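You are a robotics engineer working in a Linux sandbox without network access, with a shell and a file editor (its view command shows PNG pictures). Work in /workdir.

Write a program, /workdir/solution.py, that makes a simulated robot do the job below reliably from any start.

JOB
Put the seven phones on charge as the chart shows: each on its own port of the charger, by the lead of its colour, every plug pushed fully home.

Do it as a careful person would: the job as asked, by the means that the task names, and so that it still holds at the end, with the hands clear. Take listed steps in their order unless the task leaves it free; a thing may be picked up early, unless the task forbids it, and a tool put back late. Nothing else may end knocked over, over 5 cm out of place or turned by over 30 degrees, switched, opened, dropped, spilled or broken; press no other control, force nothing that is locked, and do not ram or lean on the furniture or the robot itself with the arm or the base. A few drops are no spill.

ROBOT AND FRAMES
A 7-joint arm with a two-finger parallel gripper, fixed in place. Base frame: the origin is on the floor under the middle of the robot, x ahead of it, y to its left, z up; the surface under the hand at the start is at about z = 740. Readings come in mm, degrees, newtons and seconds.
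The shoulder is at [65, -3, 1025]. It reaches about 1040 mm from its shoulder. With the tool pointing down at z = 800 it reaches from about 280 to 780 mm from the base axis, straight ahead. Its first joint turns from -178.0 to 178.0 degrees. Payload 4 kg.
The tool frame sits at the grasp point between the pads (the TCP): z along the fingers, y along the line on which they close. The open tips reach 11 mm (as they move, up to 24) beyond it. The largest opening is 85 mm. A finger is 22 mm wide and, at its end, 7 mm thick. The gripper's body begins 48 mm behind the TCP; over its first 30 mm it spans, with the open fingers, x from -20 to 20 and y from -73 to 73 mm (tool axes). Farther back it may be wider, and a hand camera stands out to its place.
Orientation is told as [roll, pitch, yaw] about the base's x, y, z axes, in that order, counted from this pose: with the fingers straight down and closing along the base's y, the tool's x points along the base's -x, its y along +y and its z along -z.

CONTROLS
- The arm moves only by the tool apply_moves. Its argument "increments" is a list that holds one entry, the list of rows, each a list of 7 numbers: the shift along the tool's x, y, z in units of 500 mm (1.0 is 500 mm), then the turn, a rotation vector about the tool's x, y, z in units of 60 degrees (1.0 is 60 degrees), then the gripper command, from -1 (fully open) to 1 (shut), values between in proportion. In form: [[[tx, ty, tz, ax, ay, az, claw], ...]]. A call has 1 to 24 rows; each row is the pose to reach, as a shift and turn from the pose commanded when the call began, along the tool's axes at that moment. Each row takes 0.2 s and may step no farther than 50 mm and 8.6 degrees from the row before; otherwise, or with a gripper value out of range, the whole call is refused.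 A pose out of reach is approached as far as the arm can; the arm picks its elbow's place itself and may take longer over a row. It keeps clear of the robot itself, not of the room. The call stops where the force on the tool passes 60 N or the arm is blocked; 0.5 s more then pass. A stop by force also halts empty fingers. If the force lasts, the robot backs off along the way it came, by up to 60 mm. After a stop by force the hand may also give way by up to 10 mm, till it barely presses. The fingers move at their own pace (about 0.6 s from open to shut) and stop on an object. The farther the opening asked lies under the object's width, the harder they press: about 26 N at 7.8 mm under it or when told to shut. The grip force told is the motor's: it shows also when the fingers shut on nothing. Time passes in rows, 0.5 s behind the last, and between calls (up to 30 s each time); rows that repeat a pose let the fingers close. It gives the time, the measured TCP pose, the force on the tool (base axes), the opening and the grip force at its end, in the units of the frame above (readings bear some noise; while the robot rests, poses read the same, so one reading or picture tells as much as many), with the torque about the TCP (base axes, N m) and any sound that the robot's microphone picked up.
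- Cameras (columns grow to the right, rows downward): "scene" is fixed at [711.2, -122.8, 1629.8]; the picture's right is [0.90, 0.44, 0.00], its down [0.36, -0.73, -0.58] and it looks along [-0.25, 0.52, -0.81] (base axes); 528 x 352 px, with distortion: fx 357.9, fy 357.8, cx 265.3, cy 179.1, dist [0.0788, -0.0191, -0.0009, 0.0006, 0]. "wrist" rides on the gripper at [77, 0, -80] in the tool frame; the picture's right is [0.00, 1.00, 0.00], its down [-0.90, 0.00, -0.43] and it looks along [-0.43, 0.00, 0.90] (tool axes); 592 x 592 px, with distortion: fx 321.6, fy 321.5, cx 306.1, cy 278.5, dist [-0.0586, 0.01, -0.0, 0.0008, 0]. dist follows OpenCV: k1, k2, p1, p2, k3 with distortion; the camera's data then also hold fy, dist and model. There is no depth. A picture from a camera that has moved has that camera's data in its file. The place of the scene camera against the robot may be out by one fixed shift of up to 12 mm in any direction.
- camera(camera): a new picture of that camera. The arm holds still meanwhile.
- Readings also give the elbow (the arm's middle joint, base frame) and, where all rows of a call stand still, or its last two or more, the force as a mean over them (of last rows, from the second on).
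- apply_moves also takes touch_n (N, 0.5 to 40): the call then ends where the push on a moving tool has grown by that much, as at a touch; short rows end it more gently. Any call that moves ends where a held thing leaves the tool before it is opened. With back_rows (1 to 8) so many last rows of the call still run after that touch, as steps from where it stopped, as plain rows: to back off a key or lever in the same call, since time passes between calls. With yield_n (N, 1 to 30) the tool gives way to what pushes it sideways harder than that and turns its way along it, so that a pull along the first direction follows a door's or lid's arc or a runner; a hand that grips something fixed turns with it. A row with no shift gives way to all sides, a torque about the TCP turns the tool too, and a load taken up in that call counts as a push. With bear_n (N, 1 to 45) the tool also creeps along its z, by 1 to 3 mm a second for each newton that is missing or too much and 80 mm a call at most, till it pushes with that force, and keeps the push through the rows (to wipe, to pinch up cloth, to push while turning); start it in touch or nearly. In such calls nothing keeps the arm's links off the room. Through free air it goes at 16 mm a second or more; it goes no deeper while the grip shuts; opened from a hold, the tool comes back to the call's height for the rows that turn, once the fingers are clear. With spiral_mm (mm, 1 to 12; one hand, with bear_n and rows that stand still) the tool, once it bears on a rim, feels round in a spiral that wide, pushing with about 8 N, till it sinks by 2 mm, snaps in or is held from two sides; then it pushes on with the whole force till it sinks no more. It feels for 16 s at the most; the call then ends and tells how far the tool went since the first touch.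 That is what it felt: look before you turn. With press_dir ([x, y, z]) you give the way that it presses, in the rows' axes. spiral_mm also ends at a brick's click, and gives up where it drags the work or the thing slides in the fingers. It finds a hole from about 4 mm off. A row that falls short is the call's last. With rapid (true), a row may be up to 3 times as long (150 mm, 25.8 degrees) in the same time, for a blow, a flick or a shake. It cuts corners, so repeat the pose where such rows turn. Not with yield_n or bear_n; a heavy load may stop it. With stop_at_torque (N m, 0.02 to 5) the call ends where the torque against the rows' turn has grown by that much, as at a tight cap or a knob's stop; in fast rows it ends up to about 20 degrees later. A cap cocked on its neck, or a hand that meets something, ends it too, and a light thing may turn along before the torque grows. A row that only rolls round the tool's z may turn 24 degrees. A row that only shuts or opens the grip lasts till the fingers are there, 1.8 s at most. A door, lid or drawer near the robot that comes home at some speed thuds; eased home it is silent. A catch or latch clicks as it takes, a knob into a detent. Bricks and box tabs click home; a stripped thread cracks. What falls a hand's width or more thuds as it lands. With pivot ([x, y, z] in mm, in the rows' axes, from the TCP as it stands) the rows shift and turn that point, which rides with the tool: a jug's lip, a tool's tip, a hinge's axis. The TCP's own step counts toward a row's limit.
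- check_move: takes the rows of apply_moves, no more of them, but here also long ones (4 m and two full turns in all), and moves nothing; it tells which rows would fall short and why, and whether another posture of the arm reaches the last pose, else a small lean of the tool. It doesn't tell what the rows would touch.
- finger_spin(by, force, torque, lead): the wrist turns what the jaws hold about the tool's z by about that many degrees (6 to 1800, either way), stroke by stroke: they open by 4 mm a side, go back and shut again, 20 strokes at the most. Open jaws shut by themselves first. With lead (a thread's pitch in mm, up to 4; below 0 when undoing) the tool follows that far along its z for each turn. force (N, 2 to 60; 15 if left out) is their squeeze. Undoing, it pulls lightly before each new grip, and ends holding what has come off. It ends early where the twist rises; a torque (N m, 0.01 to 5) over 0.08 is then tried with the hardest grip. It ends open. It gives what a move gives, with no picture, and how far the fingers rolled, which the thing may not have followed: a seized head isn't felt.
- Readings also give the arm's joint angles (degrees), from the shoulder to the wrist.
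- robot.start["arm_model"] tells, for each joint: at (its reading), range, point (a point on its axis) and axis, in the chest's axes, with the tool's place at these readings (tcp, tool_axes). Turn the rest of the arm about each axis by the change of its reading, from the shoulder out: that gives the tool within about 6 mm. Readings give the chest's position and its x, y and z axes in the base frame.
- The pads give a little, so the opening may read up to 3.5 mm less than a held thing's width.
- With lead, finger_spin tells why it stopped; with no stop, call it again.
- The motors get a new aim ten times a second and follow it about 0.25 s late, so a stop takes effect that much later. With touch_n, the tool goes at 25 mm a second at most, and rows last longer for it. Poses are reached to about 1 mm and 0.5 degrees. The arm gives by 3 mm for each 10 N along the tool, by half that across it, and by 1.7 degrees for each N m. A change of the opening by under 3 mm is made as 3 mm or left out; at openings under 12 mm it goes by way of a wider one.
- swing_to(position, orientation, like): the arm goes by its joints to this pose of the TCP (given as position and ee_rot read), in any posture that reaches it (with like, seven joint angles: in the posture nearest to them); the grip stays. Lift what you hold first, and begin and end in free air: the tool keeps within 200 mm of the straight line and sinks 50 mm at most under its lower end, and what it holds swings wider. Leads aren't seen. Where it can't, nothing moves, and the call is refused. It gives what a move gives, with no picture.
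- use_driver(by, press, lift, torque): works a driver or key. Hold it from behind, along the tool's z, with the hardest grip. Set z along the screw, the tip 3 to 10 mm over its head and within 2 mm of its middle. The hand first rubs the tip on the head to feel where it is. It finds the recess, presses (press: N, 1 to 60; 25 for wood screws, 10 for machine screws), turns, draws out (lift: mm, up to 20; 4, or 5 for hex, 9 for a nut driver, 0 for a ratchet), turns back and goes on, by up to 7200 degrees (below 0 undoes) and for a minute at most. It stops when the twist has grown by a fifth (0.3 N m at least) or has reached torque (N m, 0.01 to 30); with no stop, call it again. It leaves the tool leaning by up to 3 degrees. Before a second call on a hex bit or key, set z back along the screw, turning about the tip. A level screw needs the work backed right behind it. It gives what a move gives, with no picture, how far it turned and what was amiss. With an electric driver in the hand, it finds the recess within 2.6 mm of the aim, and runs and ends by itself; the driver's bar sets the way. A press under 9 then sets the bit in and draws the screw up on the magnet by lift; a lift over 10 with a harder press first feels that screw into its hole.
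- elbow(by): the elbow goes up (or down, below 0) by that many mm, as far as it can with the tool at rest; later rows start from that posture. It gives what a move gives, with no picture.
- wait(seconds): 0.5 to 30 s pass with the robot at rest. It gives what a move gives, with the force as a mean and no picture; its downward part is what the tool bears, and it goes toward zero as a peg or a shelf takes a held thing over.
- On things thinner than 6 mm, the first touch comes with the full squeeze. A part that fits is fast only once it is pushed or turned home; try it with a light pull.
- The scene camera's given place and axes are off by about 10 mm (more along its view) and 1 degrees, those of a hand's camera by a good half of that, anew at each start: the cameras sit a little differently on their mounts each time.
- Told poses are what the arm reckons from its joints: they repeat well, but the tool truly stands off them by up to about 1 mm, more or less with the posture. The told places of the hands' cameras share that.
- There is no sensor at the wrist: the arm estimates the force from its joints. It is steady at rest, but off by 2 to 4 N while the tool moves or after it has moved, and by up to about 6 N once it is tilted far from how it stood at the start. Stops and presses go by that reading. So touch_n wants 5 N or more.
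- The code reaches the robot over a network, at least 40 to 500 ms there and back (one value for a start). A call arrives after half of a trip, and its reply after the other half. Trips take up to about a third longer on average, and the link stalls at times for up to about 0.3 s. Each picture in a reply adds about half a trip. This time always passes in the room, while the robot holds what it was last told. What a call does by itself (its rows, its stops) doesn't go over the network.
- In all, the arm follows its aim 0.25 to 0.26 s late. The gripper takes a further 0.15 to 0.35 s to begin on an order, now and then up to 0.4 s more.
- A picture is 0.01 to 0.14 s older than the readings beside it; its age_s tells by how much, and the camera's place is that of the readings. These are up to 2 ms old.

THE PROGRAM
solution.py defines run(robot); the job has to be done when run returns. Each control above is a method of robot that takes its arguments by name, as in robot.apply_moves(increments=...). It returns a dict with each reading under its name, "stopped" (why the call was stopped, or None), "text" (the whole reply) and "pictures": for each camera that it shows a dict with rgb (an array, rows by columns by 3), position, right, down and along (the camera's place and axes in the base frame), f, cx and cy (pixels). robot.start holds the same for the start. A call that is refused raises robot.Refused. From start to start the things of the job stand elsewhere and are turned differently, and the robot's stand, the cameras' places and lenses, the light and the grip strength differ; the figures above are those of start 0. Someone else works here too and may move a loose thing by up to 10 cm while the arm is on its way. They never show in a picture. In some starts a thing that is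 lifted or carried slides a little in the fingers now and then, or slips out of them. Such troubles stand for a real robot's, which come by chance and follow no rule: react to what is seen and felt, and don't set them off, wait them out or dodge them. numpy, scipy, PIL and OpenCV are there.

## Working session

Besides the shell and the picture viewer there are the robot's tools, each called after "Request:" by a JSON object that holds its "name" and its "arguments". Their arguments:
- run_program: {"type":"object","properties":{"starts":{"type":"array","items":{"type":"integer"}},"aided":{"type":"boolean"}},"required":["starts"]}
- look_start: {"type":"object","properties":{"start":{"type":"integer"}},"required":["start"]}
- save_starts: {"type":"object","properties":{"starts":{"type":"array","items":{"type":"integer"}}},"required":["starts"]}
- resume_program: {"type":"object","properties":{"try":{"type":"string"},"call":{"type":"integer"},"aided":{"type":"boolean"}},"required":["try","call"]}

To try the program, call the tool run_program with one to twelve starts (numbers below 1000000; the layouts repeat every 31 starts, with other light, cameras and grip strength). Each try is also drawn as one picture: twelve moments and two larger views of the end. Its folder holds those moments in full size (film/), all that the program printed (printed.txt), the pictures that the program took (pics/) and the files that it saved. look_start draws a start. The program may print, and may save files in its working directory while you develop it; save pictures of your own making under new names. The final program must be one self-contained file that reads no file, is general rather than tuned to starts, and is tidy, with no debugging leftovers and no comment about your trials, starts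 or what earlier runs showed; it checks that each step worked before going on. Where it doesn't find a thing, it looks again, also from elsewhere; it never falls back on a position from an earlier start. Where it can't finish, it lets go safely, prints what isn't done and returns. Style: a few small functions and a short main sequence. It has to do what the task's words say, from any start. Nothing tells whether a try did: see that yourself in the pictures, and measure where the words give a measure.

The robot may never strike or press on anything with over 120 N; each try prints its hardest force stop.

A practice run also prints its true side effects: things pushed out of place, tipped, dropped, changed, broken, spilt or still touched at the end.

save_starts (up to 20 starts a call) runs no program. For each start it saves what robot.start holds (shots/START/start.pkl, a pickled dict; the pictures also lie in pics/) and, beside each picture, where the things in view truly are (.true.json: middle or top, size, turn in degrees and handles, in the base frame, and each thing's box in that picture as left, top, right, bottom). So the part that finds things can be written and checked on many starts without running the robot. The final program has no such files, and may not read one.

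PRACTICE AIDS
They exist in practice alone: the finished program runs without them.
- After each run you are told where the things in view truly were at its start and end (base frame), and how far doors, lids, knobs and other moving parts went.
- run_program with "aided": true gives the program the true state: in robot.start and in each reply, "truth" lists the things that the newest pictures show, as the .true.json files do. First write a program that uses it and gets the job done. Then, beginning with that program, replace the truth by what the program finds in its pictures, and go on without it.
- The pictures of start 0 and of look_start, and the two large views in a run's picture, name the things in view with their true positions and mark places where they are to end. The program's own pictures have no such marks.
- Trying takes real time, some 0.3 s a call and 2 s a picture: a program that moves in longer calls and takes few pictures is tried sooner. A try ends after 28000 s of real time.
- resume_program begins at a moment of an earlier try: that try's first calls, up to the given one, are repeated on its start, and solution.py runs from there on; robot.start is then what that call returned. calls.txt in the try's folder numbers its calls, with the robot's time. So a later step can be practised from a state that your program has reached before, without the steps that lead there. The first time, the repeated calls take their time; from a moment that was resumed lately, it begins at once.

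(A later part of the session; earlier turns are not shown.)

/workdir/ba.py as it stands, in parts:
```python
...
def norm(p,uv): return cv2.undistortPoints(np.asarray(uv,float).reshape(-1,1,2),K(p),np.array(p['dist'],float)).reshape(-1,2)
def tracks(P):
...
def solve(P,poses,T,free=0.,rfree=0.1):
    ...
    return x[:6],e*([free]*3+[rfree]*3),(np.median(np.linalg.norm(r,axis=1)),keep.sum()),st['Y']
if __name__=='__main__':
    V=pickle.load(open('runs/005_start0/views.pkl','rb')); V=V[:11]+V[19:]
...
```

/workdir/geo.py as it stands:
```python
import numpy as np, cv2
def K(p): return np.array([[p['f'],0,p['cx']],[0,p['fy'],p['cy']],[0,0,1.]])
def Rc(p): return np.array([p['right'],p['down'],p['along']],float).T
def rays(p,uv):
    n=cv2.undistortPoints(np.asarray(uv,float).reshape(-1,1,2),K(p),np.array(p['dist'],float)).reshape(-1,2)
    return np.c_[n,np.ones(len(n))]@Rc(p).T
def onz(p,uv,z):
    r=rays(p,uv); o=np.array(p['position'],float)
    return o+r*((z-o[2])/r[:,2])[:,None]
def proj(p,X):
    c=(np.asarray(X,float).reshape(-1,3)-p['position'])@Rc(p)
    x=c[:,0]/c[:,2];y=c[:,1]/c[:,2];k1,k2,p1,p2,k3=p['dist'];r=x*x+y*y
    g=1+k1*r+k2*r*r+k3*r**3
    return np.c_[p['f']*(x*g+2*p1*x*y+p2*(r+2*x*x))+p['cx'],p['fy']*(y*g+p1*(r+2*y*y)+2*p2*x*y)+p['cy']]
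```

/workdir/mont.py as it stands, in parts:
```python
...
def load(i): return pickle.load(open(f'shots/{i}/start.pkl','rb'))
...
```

```bash
cd /workdir; cat > cal0.py <<'E'
from ba import *
def fix(p,x):
    q=dict(p); R=Rc(p); q['position']=p['position']+R@x[:3]; R=R@Rot.from_rotvec(x[3:6],degrees=True).as_matrix()
    q['right'],q['down'],q['along']=R.T; return q
def rect(p,o,ex,ey,xs,ys):
    G=o+xs[None,:,None]*ex+ys[:,None,None]*ey
    uv=proj(p,G.reshape(-1,3)).reshape(len(ys),len(xs),2).astype(np.float32)
    return cv2.remap(p['rgb'],uv[...,0],uv[...,1],cv2.INTER_CUBIC)
E
python3 - <<'E'
from cal0 import *
np.set_printoptions(precision=2,suppress=True)
V=pickle.load(open('runs/005_start0/views.pkl','rb')); V=V[:11]+V[19:]
P=[v[3]['pictures']['wrist'] for v in V]+pickle.load(open('runs/003_start0/views.pkl','rb'))
T=tracks(P); A=[(p['position'],Rc(p)) for p in P]
x,e,r,X=solve(P,A,T,0.3,0.03); print(x,r); print(e)
P=[fix(p,x) for p in P]
for p,d in zip(P,e):
    p['position']=p['position']+d[:3]; p['right'],p['down'],p['along']=(Rot.from_rotvec(d[3:],degrees=True).as_matrix()@Rc(p)).T
pickle.dump((x,P,X),open('cal0.pkl','wb'))
C=np.array([526.,447,740]); f=np.array([1,1,0])/2**.5; l=np.array([-1,1,0])/2**.5
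L=np.c_[(X-C)@f,(X-C)@l,X[:,2]-740]
m=(abs(L[:,1])<100)&(abs(L[:,0])<15)&(L[:,2]>4)&(L[:,2]<55)
c=np.linalg.lstsq(np.c_[np.ones(m.sum()),L[m,1]],L[m,0],rcond=None)[0]
for it in range(5):
    m&=abs(L[:,0]-c[0]-c[1]*L[:,1])<[4,2,1,1,1][it]
    c=np.linalg.lstsq(np.c_[np.ones(m.sum()),L[m,1]],L[m,0],rcond=None)[0]
print(m.sum(),c,np.degrees(c[1]))
m=(L[:,0]<-20)&(abs(L[:,2])<3); print(L[m])
E
```

```text
[ 1.32  1.6   0.02 -0.55  0.05 -0.77] (np.float64(0.2681547589633349), np.int64(1830))
[[-0.3  -0.25  0.02 -0.    0.   -0.03]
 [ 0.24  0.    0.06  0.01  0.01 -0.  ]
 [-0.04  0.11  0.05 -0.   -0.01  0.01]
 [-0.11  0.04  0.03  0.01  0.01 -0.  ]
 [-0.33 -0.02  0.15  0.01  0.01 -0.03]
 [ 0.01  0.15  0.13 -0.02 -0.03  0.01]
 [ 0.16 -0.02  0.01  0.    0.    0.04]
 [-0.12  0.19 -0.07  0.01  0.02 -0.03]
 [ 0.04  0.14 -0.03  0.02 -0.01 -0.01]
 [-0.01 -0.16  0.18  0.01  0.02  0.02]
 [ 0.12  0.17  0.03 -0.03  0.   -0.01]
 [-0.12  0.01 -0.12 -0.    0.02  0.  ]
 [-0.14 -0.09  0.2   0.02 -0.    0.02]
 [ 0.01  0.02 -0.07 -0.   -0.01  0.01]
 [-0.07 -0.17 -0.05  0.    0.04  0.01]
 [ 0.09  0.1  -0.06  0.01 -0.    0.03]
 [ 0.06  0.02 -0.08  0.   -0.   -0.  ]
 [ 0.11  0.11  0.09  0.   -0.    0.  ]
 [ 0.35  0.17 -0.15 -0.   -0.01  0.01]
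 [-0.11 -0.26  0.18 -0.   -0.   -0.01]
 [ 0.13 -0.11 -0.2  -0.01 -0.01  0.07]
 [ 0.2  -0.   -0.2   0.   -0.   -0.01]
 [-0.15 -0.01 -0.05 -0.   -0.01 -0.02]
 [-0.09 -0.13 -0.04 -0.02 -0.03  0.01]
 [ 0.14  0.02  0.05 -0.01 -0.01  0.  ]
 [ 0.14 -3.12 -0.01 -0.   -0.   -0.  ]
 [-0.27 -3.09 -0.01 -0.    0.    0.  ]]
52 [7.71 0.  ] 2.1065269728679285e-06
[[ -36.08  -82.57   -2.  ]
 [ -69.86   13.83    2.27]
 [ -40.72   12.72    1.43]
 [ -84.16  272.6     0.22]
 [ -89.08 -225.52   -0.82]]
```

```bash
cd /workdir; python3 - <<'E'
from cal0 import *
x,P,X=pickle.load(open('cal0.pkl','rb'))
raw=pickle.load(open('runs/003_start0/views.pkl','rb'))
P[25]=fix(raw[10],x);P[26]=fix(raw[11],x)
pickle.dump((x,P,X),open('cal0.pkl','wb'))
f=np.array([1,1,0])/2**.5; l=np.array([-1,1,0])/2**.5; z=np.array([0,0,1.])
C=np.array([526.,447,740])+7.7*f
S=7
def grid(im,xs,ys):
    im=np.ascontiguousarray((255*(im/255.)**0.6).astype(np.uint8)[:,:,::-1])
    for i,v in enumerate(xs):
        if abs(v/10-round(v/10))<0.5/S/10: cv2.line(im,(i,0),(i,6),(0,255,255)); cv2.putText(im,str(int(round(v))),(i-10,18),0,0.35,(0,255,255))
    for i,v in enumerate(ys):
        if abs(v/10-round(v/10))<0.5/S/10: cv2.line(im,(0,i),(6,i),(0,255,255)); cv2.putText(im,str(int(round(v))),(8,i+4),0,0.35,(0,255,255))
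    return im
xs=np.arange(115,-115,-1/S); ys=np.arange(65,-5,-1/S)
cv2.imwrite('v/a.png',np.vstack([grid(rect(P[i],C,l,z,xs,ys),xs,ys) for i in (2,22,6)]))
S=4
rows=[]
for ids in ((16,17,18),(19,24,25)):
    rr=[]
    for i in ids:
        u=[300,400,300,200,120,50,0,0,-50,-150,-250,-320][i-15]
        xs=np.arange(u+70,u-70,-1/S); ys=np.arange(55,-5,-1/S)
        rr.append(grid(rect(P[i],C,l,z,xs,ys),xs,ys))
    rows.append(np.hstack(rr))
cv2.imwrite('v/b.png',np.vstack(rows))
E
```

```text
(no output)
```

View /workdir/v/a.png

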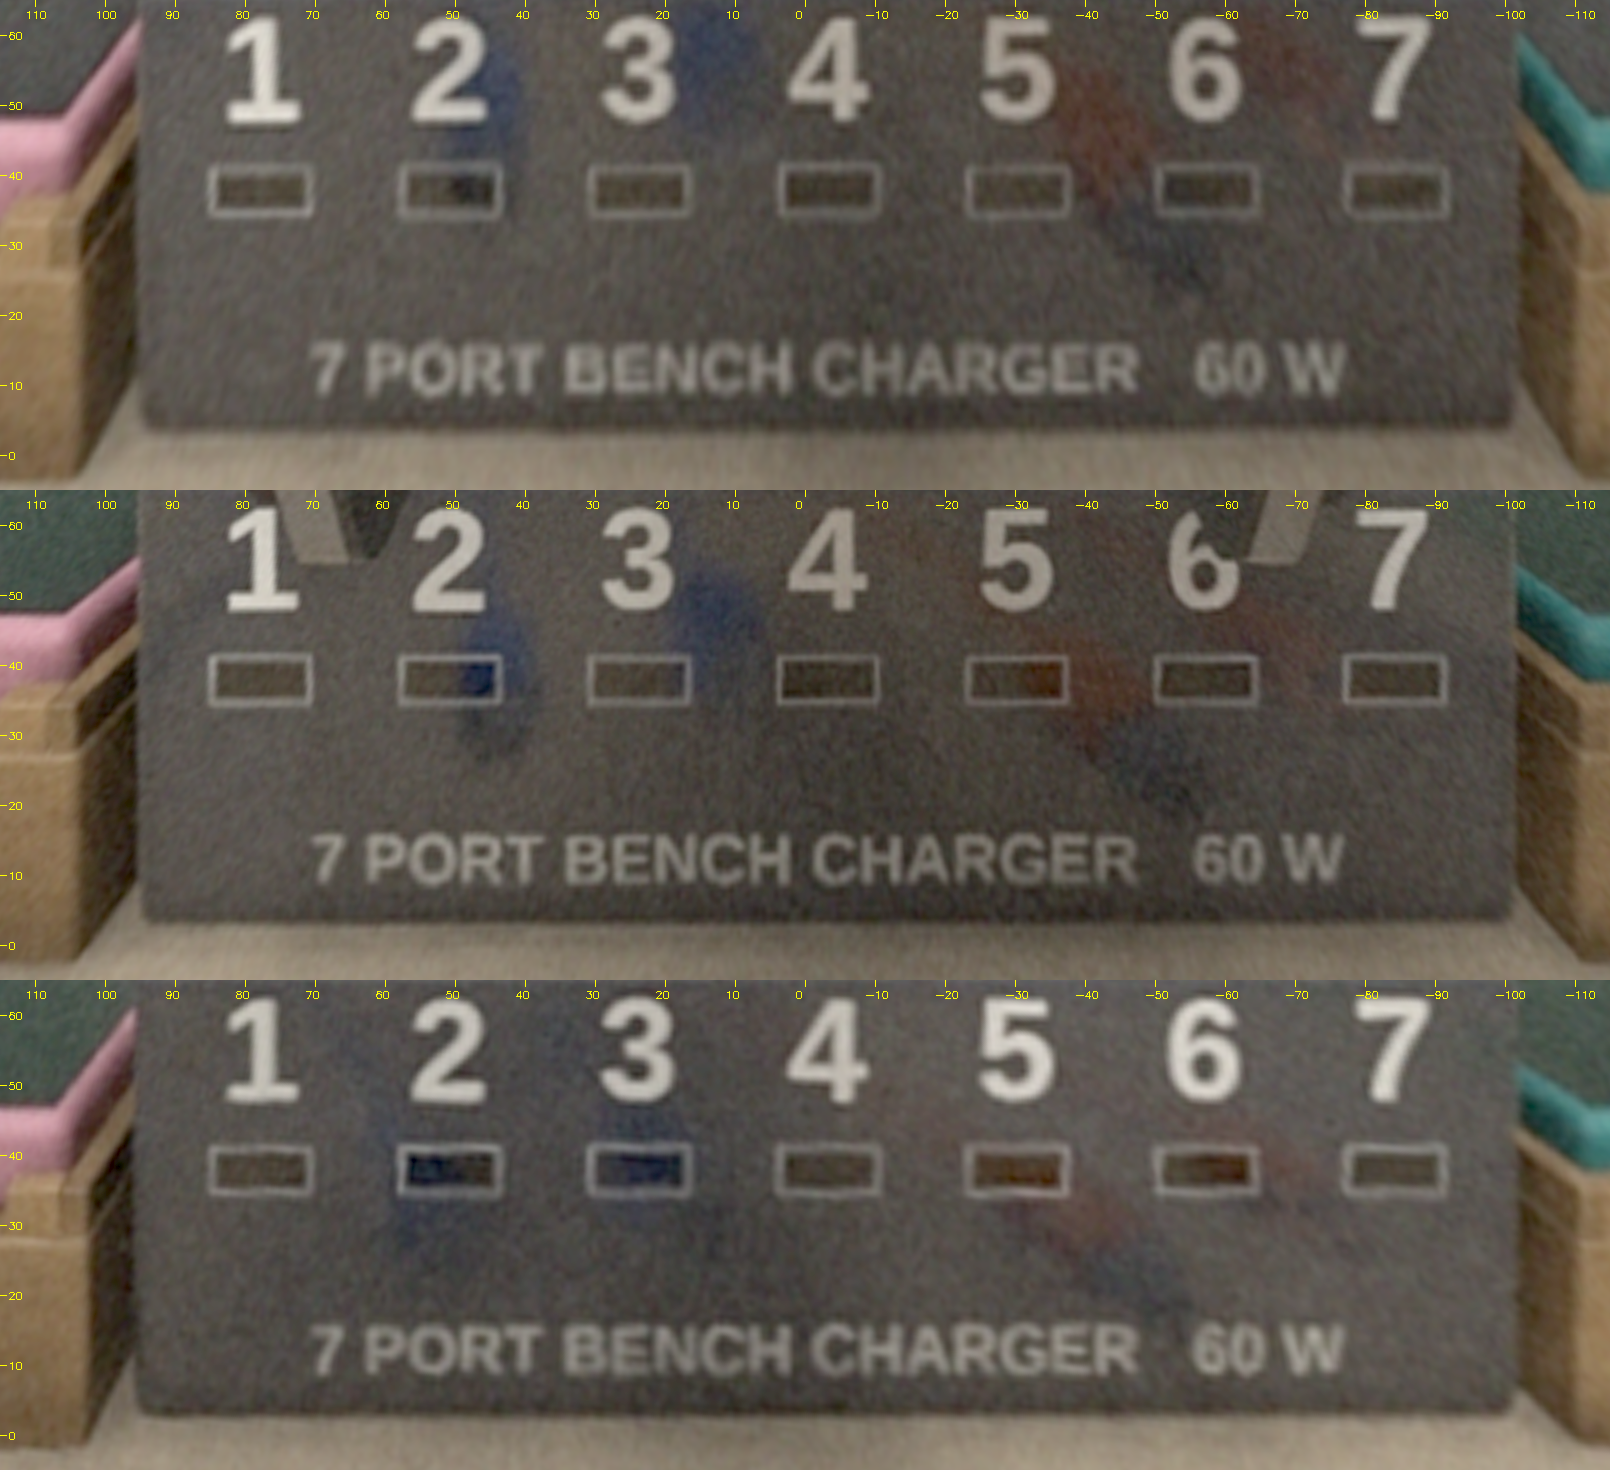

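View /workdir/v/b.png

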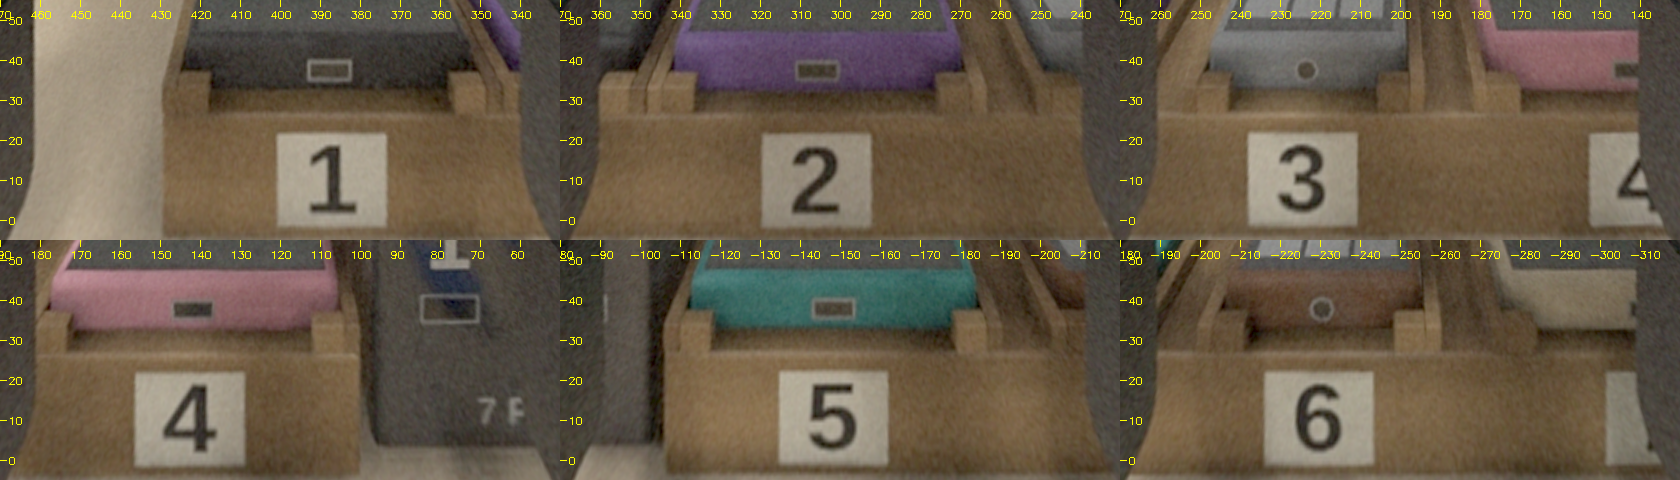

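```bash
cd /workdir; cat >> cal0.py <<'E'
def grid(im,xs,ys,S,step=10,g=0.6):
    im=np.ascontiguousarray((255*(im/255.)**g).astype(np.uint8)[:,:,::-1])
    for i,v in enumerate(xs):
        if abs(v/step-round(v/step))<0.5/S/step: cv2.line(im,(i,0),(i,6),(0,255,255)); cv2.putText(im,str(int(round(v))),(i-10,18),0,0.35,(0,255,255))
    for i,v in enumerate(ys):
        if abs(v/step-round(v/step))<0.5/S/step: cv2.line(im,(0,i),(6,i),(0,255,255)); cv2.putText(im,str(int(round(v))),(8,i+4),0,0.35,(0,255,255))
    return im
E
python3 - <<'E'
from cal0 import *
x,P,X=pickle.load(open('cal0.pkl','rb'))
V=pickle.load(open('runs/005_start0/views.pkl','rb'))
S=10; out=[]
for k in (16,11):
    p=V[k][3]['pictures']['wrist']; R=Rc(p)@Q0.T; o=p['position']-R@T0
    q=fix(p,x)
    xs=np.arange(-60,60,1/S); ys=np.arange(-25,32,1/S)
    out.append(grid(rect(q,o+11*R[:,0],R[:,1],R[:,2],xs,ys),xs,ys,S,5))
cv2.imwrite('v/a.png',np.vstack(out))
out=[]
f=np.array([1,1,0])/2**.5
for i,c,yaw in [(18,(293,548),-75),(18,(281,590),-75),(19,(358,534),-30),(19,(396,514),-32),(20,(452,456),-65),(25,(593,250),-63)]:
    a=np.radians(yaw+90); d=np.array([np.cos(a),np.sin(a),0]); l=np.array([-d[1],d[0],0])
    xs=np.arange(14,-14,-1/S); ys=np.arange(28,-40,-1/S)
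    out.append(np.vstack([grid(rect(P[i],np.array([*c,z]),l,d,xs,ys),xs,ys,S,5,0.8) for z in (749,745.5)]))
cv2.imwrite('v/b.png',np.hstack(out))
E
```

```text
(no output)
```

View /workdir/v/a.png

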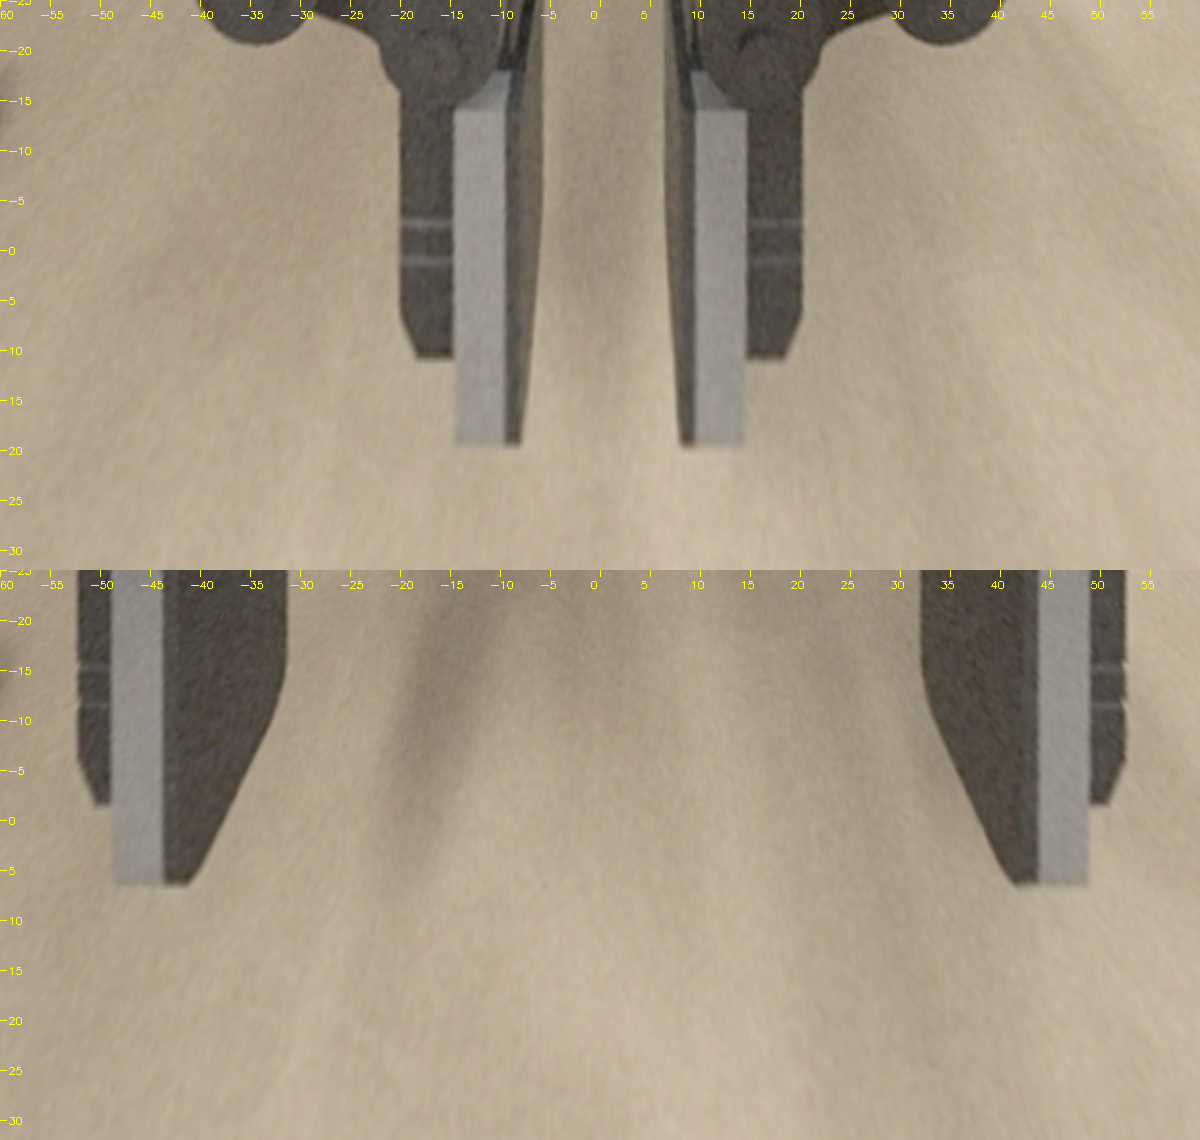

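View /workdir/v/b.png

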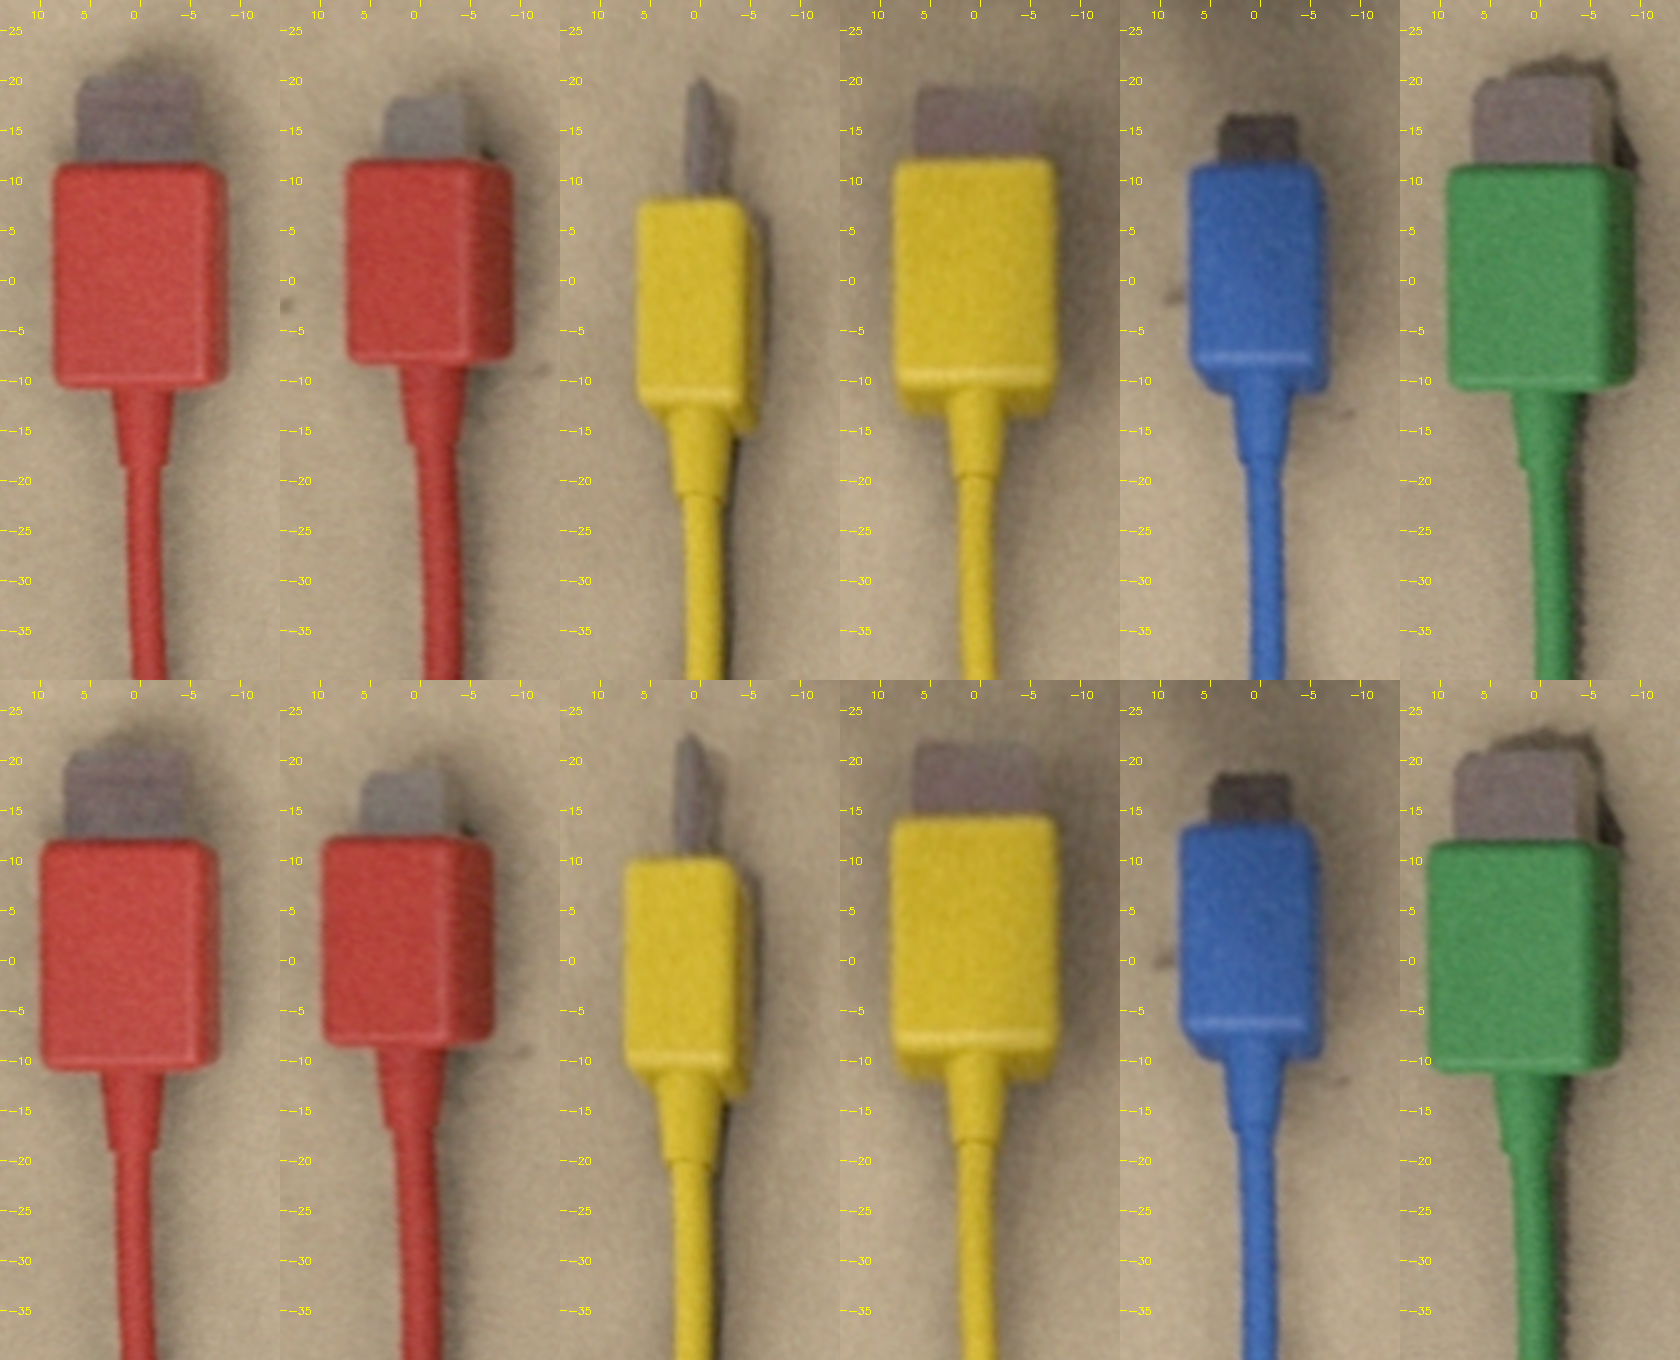

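```bash
cd /workdir; cat > mot.py <<'E'
import numpy as np, pickle
from scipy.spatial.transform import Rotation as Rot
R0=np.diag([-1.,1.,-1.])
Q0=Rot.from_euler('xyz',[-25.5,0,90],degrees=True).as_matrix(); T0=np.array([76.6,0.3,-80.4])
Z=np.array([0,0,1.])
def rot_of(r): return Rot.from_euler('xyz',r['ee_rot'],degrees=True).as_matrix()@R0
def tool_R(yaw,pitch=0.,roll=0.):
    return Rot.from_euler('xyz',[roll,pitch,yaw],degrees=True).as_matrix()@R0
def claw_of(w): return float(np.clip(1-w/42.5,-1,1))
def dirs(yaw):
    a=np.radians(yaw); return np.array([np.cos(a),np.sin(a),0]),np.array([-np.sin(a),np.cos(a),0])
class Arm:
    def __init__(s,robot):
        s.robot=robot; s.r=robot.start; s.sync(); s.claw=-1.; s.log=[]
    def sync(s):
        s.p=np.array(s.r['position'],float); s.R=rot_of(s.r)
    def go(s,p,R=None,claw=None,step=45.,turn=8.,hold=0,**kw):
        R=s.R if R is None else R
        if claw is not None: s.claw=claw
        while True:
            d=s.R.T@(np.asarray(p,float)-s.p); w=Rot.from_matrix(s.R.T@R).as_rotvec(degrees=True)
            n=max(1,int(np.ceil(max(np.linalg.norm(d)/step,np.linalg.norm(w)/turn))))
            m=min(n,24-hold)
            rows=[list(d*(i/n)/500)+list(w*(i/n)/60)+[s.claw] for i in range(1,m+1)]
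            rows+= [rows[-1]]*hold
            s.r=s.robot.apply_moves(increments=[rows],**kw)
            if s.r['stopped'] or 'out of reach' in s.r['text'] or 'bear_n' in kw:
                s.sync(); return s.r
            s.p=s.p+s.R@d*(m/n); s.R=s.R@Rot.from_rotvec(w*m/n,degrees=True).as_matrix()
            if m==n: return s.r
    def pic(s,tag='',cam='wrist'):
        p=s.robot.camera(camera=cam)['pictures'][cam]; s.log.append((tag,s.p.copy(),s.R.copy(),s.r,p))
        pickle.dump(s.log,open('views.pkl','wb'))
        return p
    def show(s,tag):
        r=s.r; skip=('t:','position','ee_rot','wrist_','grip','joint','elbow','chest')
        print(tag,r['t'],'cmd',np.round(s.p,1),'pos',r['position'],r['ee_rot'],'F',r['wrist_force'],r['wrist_torque'],'w',r['gripper_width'],r['grip_force'],'j7',r['joint angles'][6],[l for l in r['text'].split('\n') if not l.startswith(skip)])
E
cat mot.py > solution.py; cat >> solution.py <<'E'
def run(robot):
    a=Arm(robot); yaw=45.; f,l=dirs(yaw)
    C=np.array([526.,447,740])+7.7*f-3.3*l
    a.go(C-40*f+60*l+70*Z,tool_R(yaw),claw=claw_of(16))
    p=a.pic('above'); Rc=np.array([p['right'],p['down'],p['along']]).T; print('cam tcp',p['position']-Rc@Q0.T@T0-a.r['position'])
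    a.go(C-30*f+60*l+32*Z); a.show('low')
    for k in range(14):
        a.go(a.p-1*Z,hold=1); a.show('down')
        if a.r['wrist_force'][2]>12: break
    a.pic('touch')
    a.go(a.p+40*Z)
    # wide blue
    d,_=dirs(26); c=np.array([473.2,416.1,740])-3*d
    a.go(c+60*Z,tool_R(26),claw=claw_of(30)); a.show('over'); a.pic('over')
    a.go(c+25.5*Z,step=15); a.show('down'); a.pic('down')
    a.go(a.p,claw=1); a.show('shut'); a.pic('shut')
    a.go(c+60*Z); a.show('up'); a.pic('up')
    T=C+(38+21)*Z
    a.go(T-35*f,tool_R(yaw)); a.show('front'); a.pic('front')
    a.go(T-27*f); a.show('front'); a.pic('front2')
    for k in range(20):
        a.go(a.p+1*f,hold=1); a.show('in')
        if k%4==3: a.pic('in')
        if -np.dot(a.r['wrist_force'],f)>25: break
    a.pic('end')
E
```

```text
(no output)
```

Request:
{"name": "run_program", "arguments": {"starts": [0]}}

```text
start 0: the program ran to its end; ended at 52 s after 57 calls; force stops 0; side effects: ch blue lead a is still touched; picture: runs/006_start0/film.png
truly, at the start (base frame, mm): white phone lead middle [73.0, 573.0, 742.0]; wide white plug middle [179.0, 594.0, 744.0], turned -67.0 degrees; small white plug middle [161.0, 634.0, 744.0], turned -67.0 degrees; red phone lead middle [186.0, 542.0, 742.0]; wide red plug middle [293.0, 548.0, 744.0], turned -75.0 degrees; small red plug middle [281.0, 590.0, 744.0], turned -75.0 degrees; yellow phone lead middle [324.0, 431.0, 742.0]; wide yellow plug middle [396.0, 514.0, 744.0], turned -32.0 degrees; round yellow plug middle [358.0, 534.0, 744.0], turned -30.0 degrees; blue phone lead middle [369.0, 388.0, 744.0]; wide blue plug middle [473.0, 416.0, 744.0], turned -64.0 degrees; small blue plug middle [452.0, 456.0, 744.0], turned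 -65.0 degrees; orange phone lead middle [450.0, 320.0, 742.0]; wide orange plug middle [539.0, 381.0, 744.0], turned -67.0 degrees; small orange plug middle [556.0, 340.0, 744.0], turned -67.0 degrees; green phone lead middle [509.0, 182.0, 743.0]
truly, at the end (base frame, mm): white phone lead middle [73.0, 573.0, 742.0]; wide white plug middle [179.0, 594.0, 744.0], turned -67.0 degrees; small white plug middle [161.0, 634.0, 744.0], turned -67.0 degrees; red phone lead middle [186.0, 542.0, 742.0]; wide red plug middle [293.0, 548.0, 744.0], turned -75.0 degrees; small red plug middle [281.0, 590.0, 744.0], turned -75.0 degrees; yellow phone lead middle [324.0, 431.0, 742.0]; wide yellow plug middle [396.0, 514.0, 744.0], turned -31.0 degrees; round yellow plug middle [358.0, 534.0, 744.0], turned -30.0 degrees; blue phone lead middle [420.0, 373.0, 752.0]; wide blue plug middle [526.0, 441.0, 778.0], turned -45.0 degrees; small blue plug middle [455.0, 457.0, 744.0], turned -52.0 degrees; orange phone lead middle [450.0, 320.0, 742.0]; wide orange plug middle [539.0, 381.0, 744.0], turned -67.0 degrees; small orange plug middle [556.0, 340.0, 744.0], turned -67.0 degrees; green phone lead middle [509.0, 182.0, 743.0]
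 [516.7, 433.1, 799.1] [0.1, 0.0, 44.9] F [-1.9, -0.2, 1.1] [0.09, -0.46, -0.1] w 16.3 26.0 j7 170.4 []
in 33.1 cmd [517.5 433.8 799. ] pos [517.1, 434.1, 798.6] [0.1, 0.1, 44.8] F [-2.2, -1.2, 0.5] [0.03, -0.32, -0.04] w 16.3 25.8 j7 170.4 []
in 34.5 cmd [518.2 434.6 799. ] pos [517.3, 434.3, 798.7] [0.1, 0.2, 44.9] F [-3.7, -1.3, -0.9] [-0.04, -0.24, -0.03] w 16.3 25.3 j7 170.6 []
in 35.5 cmd [518.9 435.3 799. ] pos [518.1, 435.0, 798.5] [0.1, 0.3, 44.8] F [-4.2, -2.7, -0.8] [-0.2, -0.18, 0.0] w 16.3 26.1 j7 170.6 []
in 36.6 cmd [519.6 436.  799. ] pos [518.5, 435.2, 798.5] [0.1, 0.3, 44.8] F [-5.2, -3.7, 1.4] [-0.17, -0.19, 0.07] w 16.3 25.5 j7 170.6 []
in 37.7 cmd [520.3 436.7 799. ] pos [518.5, 435.2, 798.6] [0.1, 0.4, 44.9] F [-5.0, -3.4, 0.3] [-0.19, -0.17, 0.07] w 16.3 25.7 j7 170.7 []
in 39.1 cmd [521.1 437.4 799. ] pos [518.7, 435.4, 798.5] [0.1, 0.5, 44.9] F [-6.7, -4.8, 1.8] [-0.15, -0.23, 0.07] w 16.3 25.8 j7 170.8 []
in 40.1 cmd [521.8 438.1 799. ] pos [519.5, 436.0, 798.8] [0.0, 0.6, 44.8] F [-7.8, -6.2, 2.0] [-0.21, -0.25, 0.18] w 16.3 26.3 j7 170.8 []
in 41.2 cmd [522.5 438.8 799. ] pos [519.8, 436.3, 798.8] [0.0, 0.7, 44.9] F [-8.9, -7.2, 2.8] [-0.17, -0.29, 0.13] w 16.3 26.2 j7 170.8 []
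in 42.2 cmd [523.2 439.5 799. ] pos [519.9, 436.4, 798.8] [0.0, 0.7, 44.9] F [-9.2, -7.5, 2.8] [-0.2, -0.26, 0.13] w 16.3 26.2 j7 170.9 []
in 43.6 cmd [523.9 440.2 799. ] pos [520.3, 436.6, 798.8] [0.1, 0.8, 44.9] F [-10.8, -8.8, 3.4] [-0.21, -0.24, 0.03] w 16.3 26.6 j7 171.0 []
in 44.6 cmd [524.6 440.9 799. ] pos [520.6, 437.0, 798.8] [0.0, 1.0, 44.9] F [-11.8, -9.8, 3.5] [-0.24, -0.16, -0.04] w 16.3 25.4 j7 171.0 []
in 45.7 cmd [525.3 441.6 799. ] pos [520.7, 437.1, 798.8] [0.0, 1.0, 44.9] F [-12.2, -10.3, 3.8] [-0.26, -0.16, -0.04] w 16.3 25.7 j7 171.0 []
in 46.8 cmd [526.  442.3 799. ] pos [523.7, 439.7, 798.7] [0.1, 0.6, 44.9] F [-7.5, -6.5, 2.2] [-0.07, 0.07, 0.0] w 16.3 25.3 j7 171.1 ['heard: snap']
in 48.2 cmd [526.7 443.  799. ] pos [523.8, 439.8, 798.8] [0.1, 0.7, 44.9] F [-8.4, -7.5, 2.6] [-0.07, 0.1, 0.0] w 16.3 25.6 j7 171.2 []
in 49.2 cmd [527.4 443.7 799. ] pos [523.9, 439.8, 798.8] [0.1, 0.8, 44.9] F [-10.2, -8.6, 3.4] [-0.05, 0.06, 0.02] w 16.3 26.1 j7 171.3 []
in 50.3 cmd [528.1 444.5 799. ] pos [524.0, 439.9, 798.8] [0.0, 1.0, 44.9] F [-10.9, -10.9, 4.5] [-0.11, 0.16, 0.04] w 16.3 25.8 j7 171.3 []
in 51.4 cmd [528.8 445.2 799. ] pos [524.1, 440.0, 798.9] [0.0, 1.1, 45.0] F [-12.5, -12.2, 5.3] [-0.11, 0.18, 0.06] w 16.3 25.1 j7 171.4 []
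```

```bash
cd /workdir; cat $(ls -d runs/* | tail -1)/printed.txt; cat > sheet.py <<'E'
import pickle,sys,glob,cv2,numpy as np
def sheet(run,ids=None,crop=(150,442,100,392),S=1.5,cols=4,out='v/a.png',g=0.7):
    V=pickle.load(open(run+'/views.pkl','rb')); ims=[]
    for k,v in enumerate(V):
        if ids is not None and k not in ids: continue
        im=v[4]['rgb'][:,:,::-1]
        if im.shape[0]==592: im=cv2.flip(im,-1)[crop[2]:crop[3],crop[0]:crop[1]]
        im=cv2.resize((255*(im/255.)**g).astype(np.uint8),(int((crop[1]-crop[0])*S),int((crop[3]-crop[2])*S)),interpolation=cv2.INTER_CUBIC)
        ims.append(cv2.putText(im,f'{k} {v[0]}',(4,16),0,0.55,(0,255,255),1))
    while len(ims)%cols: ims.append(ims[0]*0)
    cv2.imwrite(out,np.vstack([np.hstack(ims[r:r+cols]) for r in range(0,len(ims),cols)]))
def last(k=1): return sorted(glob.glob('runs/*'))[-k]
if __name__=='__main__': sheet(last())
E
python3 sheet.py
```

```text
cam tcp [0.67617311 0.15897872 0.84148276]
low 3.6 cmd [470.1 471.3 772. ] pos [470.1, 472.3, 771.7] [0.2, 0.1, 45.0] F [0.2, -0.6, 0.3] [0.12, -0.1, -0.03] w 16.3 0.1 j7 168.8 []
down 4.7 cmd [470.1 471.3 771. ] pos [470.1, 471.8, 770.8] [0.2, 0.0, 45.0] F [0.4, -0.8, 0.9] [0.15, 0.01, -0.01] w 16.3 0.1 j7 167.8 []
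down 5.8 cmd [470.1 471.3 770. ] pos [470.2, 471.9, 769.5] [0.2, 0.1, 45.0] F [0.5, -0.7, 1.3] [0.16, -0.05, 0.11] w 16.3 0.0 j7 167.8 []
down 6.8 cmd [470.1 471.3 769. ] pos [470.2, 471.8, 768.8] [0.2, 0.1, 45.0] F [0.6, -0.5, 1.5] [0.21, -0.16, 0.12] w 16.3 0.0 j7 167.8 []
down 7.9 cmd [470.1 471.3 768. ] pos [470.3, 472.0, 768.0] [0.2, 0.0, 45.0] F [0.6, -0.6, 1.4] [0.18, 0.02, 0.22] w 16.3 0.1 j7 167.8 []
down 9.0 cmd [470.1 471.3 767. ] pos [470.3, 471.9, 767.8] [0.2, 0.1, 45.0] F [0.7, -0.2, 1.4] [0.19, 0.02, 0.22] w 16.3 0.2 j7 167.8 []
down 10.0 cmd [470.1 471.3 766. ] pos [470.2, 472.1, 765.8] [0.2, 0.1, 45.0] F [0.1, -0.5, 0.4] [0.2, 0.09, 0.19] w 16.3 0.1 j7 167.7 []
down 11.1 cmd [470.1 471.3 765. ] pos [470.1, 471.9, 764.6] [0.2, 0.1, 45.0] F [0.3, -0.5, 0.4] [0.05, 0.03, 0.19] w 16.3 0.1 j7 167.7 []
down 12.2 cmd [470.1 471.3 764. ] pos [470.2, 472.1, 764.1] [0.1, 0.0, 45.0] F [0.6, -0.4, 1.4] [0.11, 0.05, 0.25] w 16.3 0.1 j7 167.7 []
down 13.2 cmd [470.1 471.3 763. ] pos [470.2, 472.1, 764.1] [0.1, 0.0, 45.0] F [0.9, -0.2, 1.7] [0.11, 0.04, 0.25] w 16.3 0.1 j7 167.7 []
down 14.3 cmd [470.1 471.3 762. ] pos [470.0, 472.0, 764.1] [0.1, -0.1, 45.0] F [1.1, -0.3, 4.0] [0.09, -0.04, 0.18] w 16.3 0.2 j7 167.6 []
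down 15.4 cmd [470.1 471.3 761. ] pos [470.0, 472.0, 764.1] [0.1, 0.0, 45.0] F [-0.4, -1.8, 5.8] [0.08, -0.03, 0.18] w 16.3 0.4 j7 167.6 []
down 16.5 cmd [470.1 471.3 760. ] pos [470.0, 472.0, 764.1] [0.1, 0.0, 45.0] F [-1.0, -2.2, 7.5] [0.05, -0.04, 0.18] w 16.3 0.0 j7 167.6 []
down 17.5 cmd [470.1 471.3 759. ] pos [470.0, 472.0, 764.1] [0.1, 0.0, 45.0] F [-1.3, -2.7, 9.0] [0.04, -0.01, 0.19] w 16.3 0.1 j7 167.6 []
down 18.6 cmd [470.1 471.3 758. ] pos [470.0, 472.0, 764.1] [0.1, 0.0, 45.0] F [-1.7, -3.3, 10.3] [0.04, 0.01, 0.2] w 16.3 0.2 j7 167.6 []
over 21.5 cmd [470.5 414.8 800. ] pos [470.4, 414.9, 800.4] [0.1, -0.1, 26.1] F [0.0, 1.4, -0.7] [-0.1, -0.01, 0.04] w 30.4 0.0 j7 153.4 []
down 22.9 cmd [470.5 414.8 765.5] pos [469.7, 415.4, 765.4] [0.1, 0.0, 26.2] F [0.1, 0.1, 1.0] [0.17, -0.09, 0.03] w 30.4 0.1 j7 153.8 []
shut 24.6 cmd [470.5 414.8 765.5] pos [470.1, 415.1, 765.7] [0.0, 0.0, 26.2] F [-0.1, -0.2, 0.8] [0.19, -0.1, 0.06] w 16.6 26.2 j7 153.8 ['mean force: [-0.08, -0.18, 0.72]']
up 25.8 cmd [470.5 414.8 800. ] pos [470.5, 415.1, 799.6] [0.0, 0.0, 26.2] F [0.0, 0.6, -0.4] [-0.01, 0.04, -0.09] w 16.6 26.0 j7 153.8 []
front 27.2 cmd [509.  425.4 799. ] pos [508.9, 426.0, 798.3] [0.1, 0.1, 44.9] F [-1.2, 0.5, 0.2] [-0.01, -0.12, 0.07] w 16.6 26.1 j7 171.0 []
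front 28.3 cmd [514.7 431.  799. ] pos [514.7, 431.1, 798.8] [0.1, 0.1, 44.9] F [-1.6, 1.5, 1.3] [-0.17, -0.15, 0.02] w 16.6 25.7 j7 171.3 []
in 29.6 cmd [515.4 431.7 799. ] pos [514.8, 432.2, 799.1] [0.1, 0.0, 44.9] F [-2.0, 0.9, 1.3] [0.07, -0.27, -0.09] w 16.6 26.2 j7 170.3 []
in 30.7 cmd [516.1 432.4 799. ] pos [515.8, 432.7, 798.9] [0.1, 0.0, 44.9] F [-2.0, 0.5, 1.4] [0.05, -0.33, -0.07] w 16.6 25.4 j7 170.4 []
in 32.1 cmd [516.8 433.1 799. ] pos [516.7, 433.1, 799.1] [0.1, 0.0, 44.9] F [-1.9, -0.2, 1.1] [0.09, -0.46, -0.1] w 16.3 26.0 j7 170.4 []
in 33.1 cmd [517.5 433.8 799. ] pos [517.1, 434.1, 798.6] [0.1, 0.1, 44.8] F [-2.2, -1.2, 0.5] [0.03, -0.32, -0.04] w 16.3 25.8 j7 170.4 []
in 34.5 cmd [518.2 434.6 799. ] pos [517.3, 434.3, 798.7] [0.1, 0.2, 44.9] F [-3.7, -1.3, -0.9] [-0.04, -0.24, -0.03] w 16.3 25.3 j7 170.6 []
in 35.5 cmd [518.9 435.3 799. ] pos [518.1, 435.0, 798.5] [0.1, 0.3, 44.8] F [-4.2, -2.7, -0.8] [-0.2, -0.18, 0.0] w 16.3 26.1 j7 170.6 []
in 36.6 cmd [519.6 436.  799. ] pos [518.5, 435.2, 798.5] [0.1, 0.3, 44.8] F [-5.2, -3.7, 1.4] [-0.17, -0.19, 0.07] w 16.3 25.5 j7 170.6 []
in 37.7 cmd [520.3 436.7 799. ] pos [518.5, 435.2, 798.6] [0.1, 0.4, 44.9] F [-5.0, -3.4, 0.3] [-0.19, -0.17, 0.07] w 16.3 25.7 j7 170.7 []
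in 39.1 cmd [521.1 437.4 799. ] pos [518.7, 435.4, 798.5] [0.1, 0.5, 44.9] F [-6.7, -4.8, 1.8] [-0.15, -0.23, 0.07] w 16.3 25.8 j7 170.8 []
in 40.1 cmd [521.8 438.1 799. ] pos [519.5, 436.0, 798.8] [0.0, 0.6, 44.8] F [-7.8, -6.2, 2.0] [-0.21, -0.25, 0.18] w 16.3 26.3 j7 170.8 []
in 41.2 cmd [522.5 438.8 799. ] pos [519.8, 436.3, 798.8] [0.0, 0.7, 44.9] F [-8.9, -7.2, 2.8] [-0.17, -0.29, 0.13] w 16.3 26.2 j7 170.8 []
in 42.2 cmd [523.2 439.5 799. ] pos [519.9, 436.4, 798.8] [0.0, 0.7, 44.9] F [-9.2, -7.5, 2.8] [-0.2, -0.26, 0.13] w 16.3 26.2 j7 170.9 []
in 43.6 cmd [523.9 440.2 799. ] pos [520.3, 436.6, 798.8] [0.1, 0.8, 44.9] F [-10.8, -8.8, 3.4] [-0.21, -0.24, 0.03] w 16.3 26.6 j7 171.0 []
in 44.6 cmd [524.6 440.9 799. ] pos [520.6, 437.0, 798.8] [0.0, 1.0, 44.9] F [-11.8, -9.8, 3.5] [-0.24, -0.16, -0.04] w 16.3 25.4 j7 171.0 []
in 45.7 cmd [525.3 441.6 799. ] pos [520.7, 437.1, 798.8] [0.0, 1.0, 44.9] F [-12.2, -10.3, 3.8] [-0.26, -0.16, -0.04] w 16.3 25.7 j7 171.0 []
in 46.8 cmd [526.  442.3 799. ] pos [523.7, 439.7, 798.7] [0.1, 0.6, 44.9] F [-7.5, -6.5, 2.2] [-0.07, 0.07, 0.0] w 16.3 25.3 j7 171.1 ['heard: snap']
in 48.2 cmd [526.7 443.  799. ] pos [523.8, 439.8, 798.8] [0.1, 0.7, 44.9] F [-8.4, -7.5, 2.6] [-0.07, 0.1, 0.0] w 16.3 25.6 j7 171.2 []
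in 49.2 cmd [527.4 443.7 799. ] pos [523.9, 439.8, 798.8] [0.1, 0.8, 44.9] F [-10.2, -8.6, 3.4] [-0.05, 0.06, 0.02] w 16.3 26.1 j7 171.3 []
in 50.3 cmd [528.1 444.5 799. ] pos [524.0, 439.9, 798.8] [0.0, 1.0, 44.9] F [-10.9, -10.9, 4.5] [-0.11, 0.16, 0.04] w 16.3 25.8 j7 171.3 []
in 51.4 cmd [528.8 445.2 799. ] pos [524.1, 440.0, 798.9] [0.0, 1.1, 45.0] F [-12.5, -12.2, 5.3] [-0.11, 0.18, 0.06] w 16.3 25.1 j7 171.4 []
```

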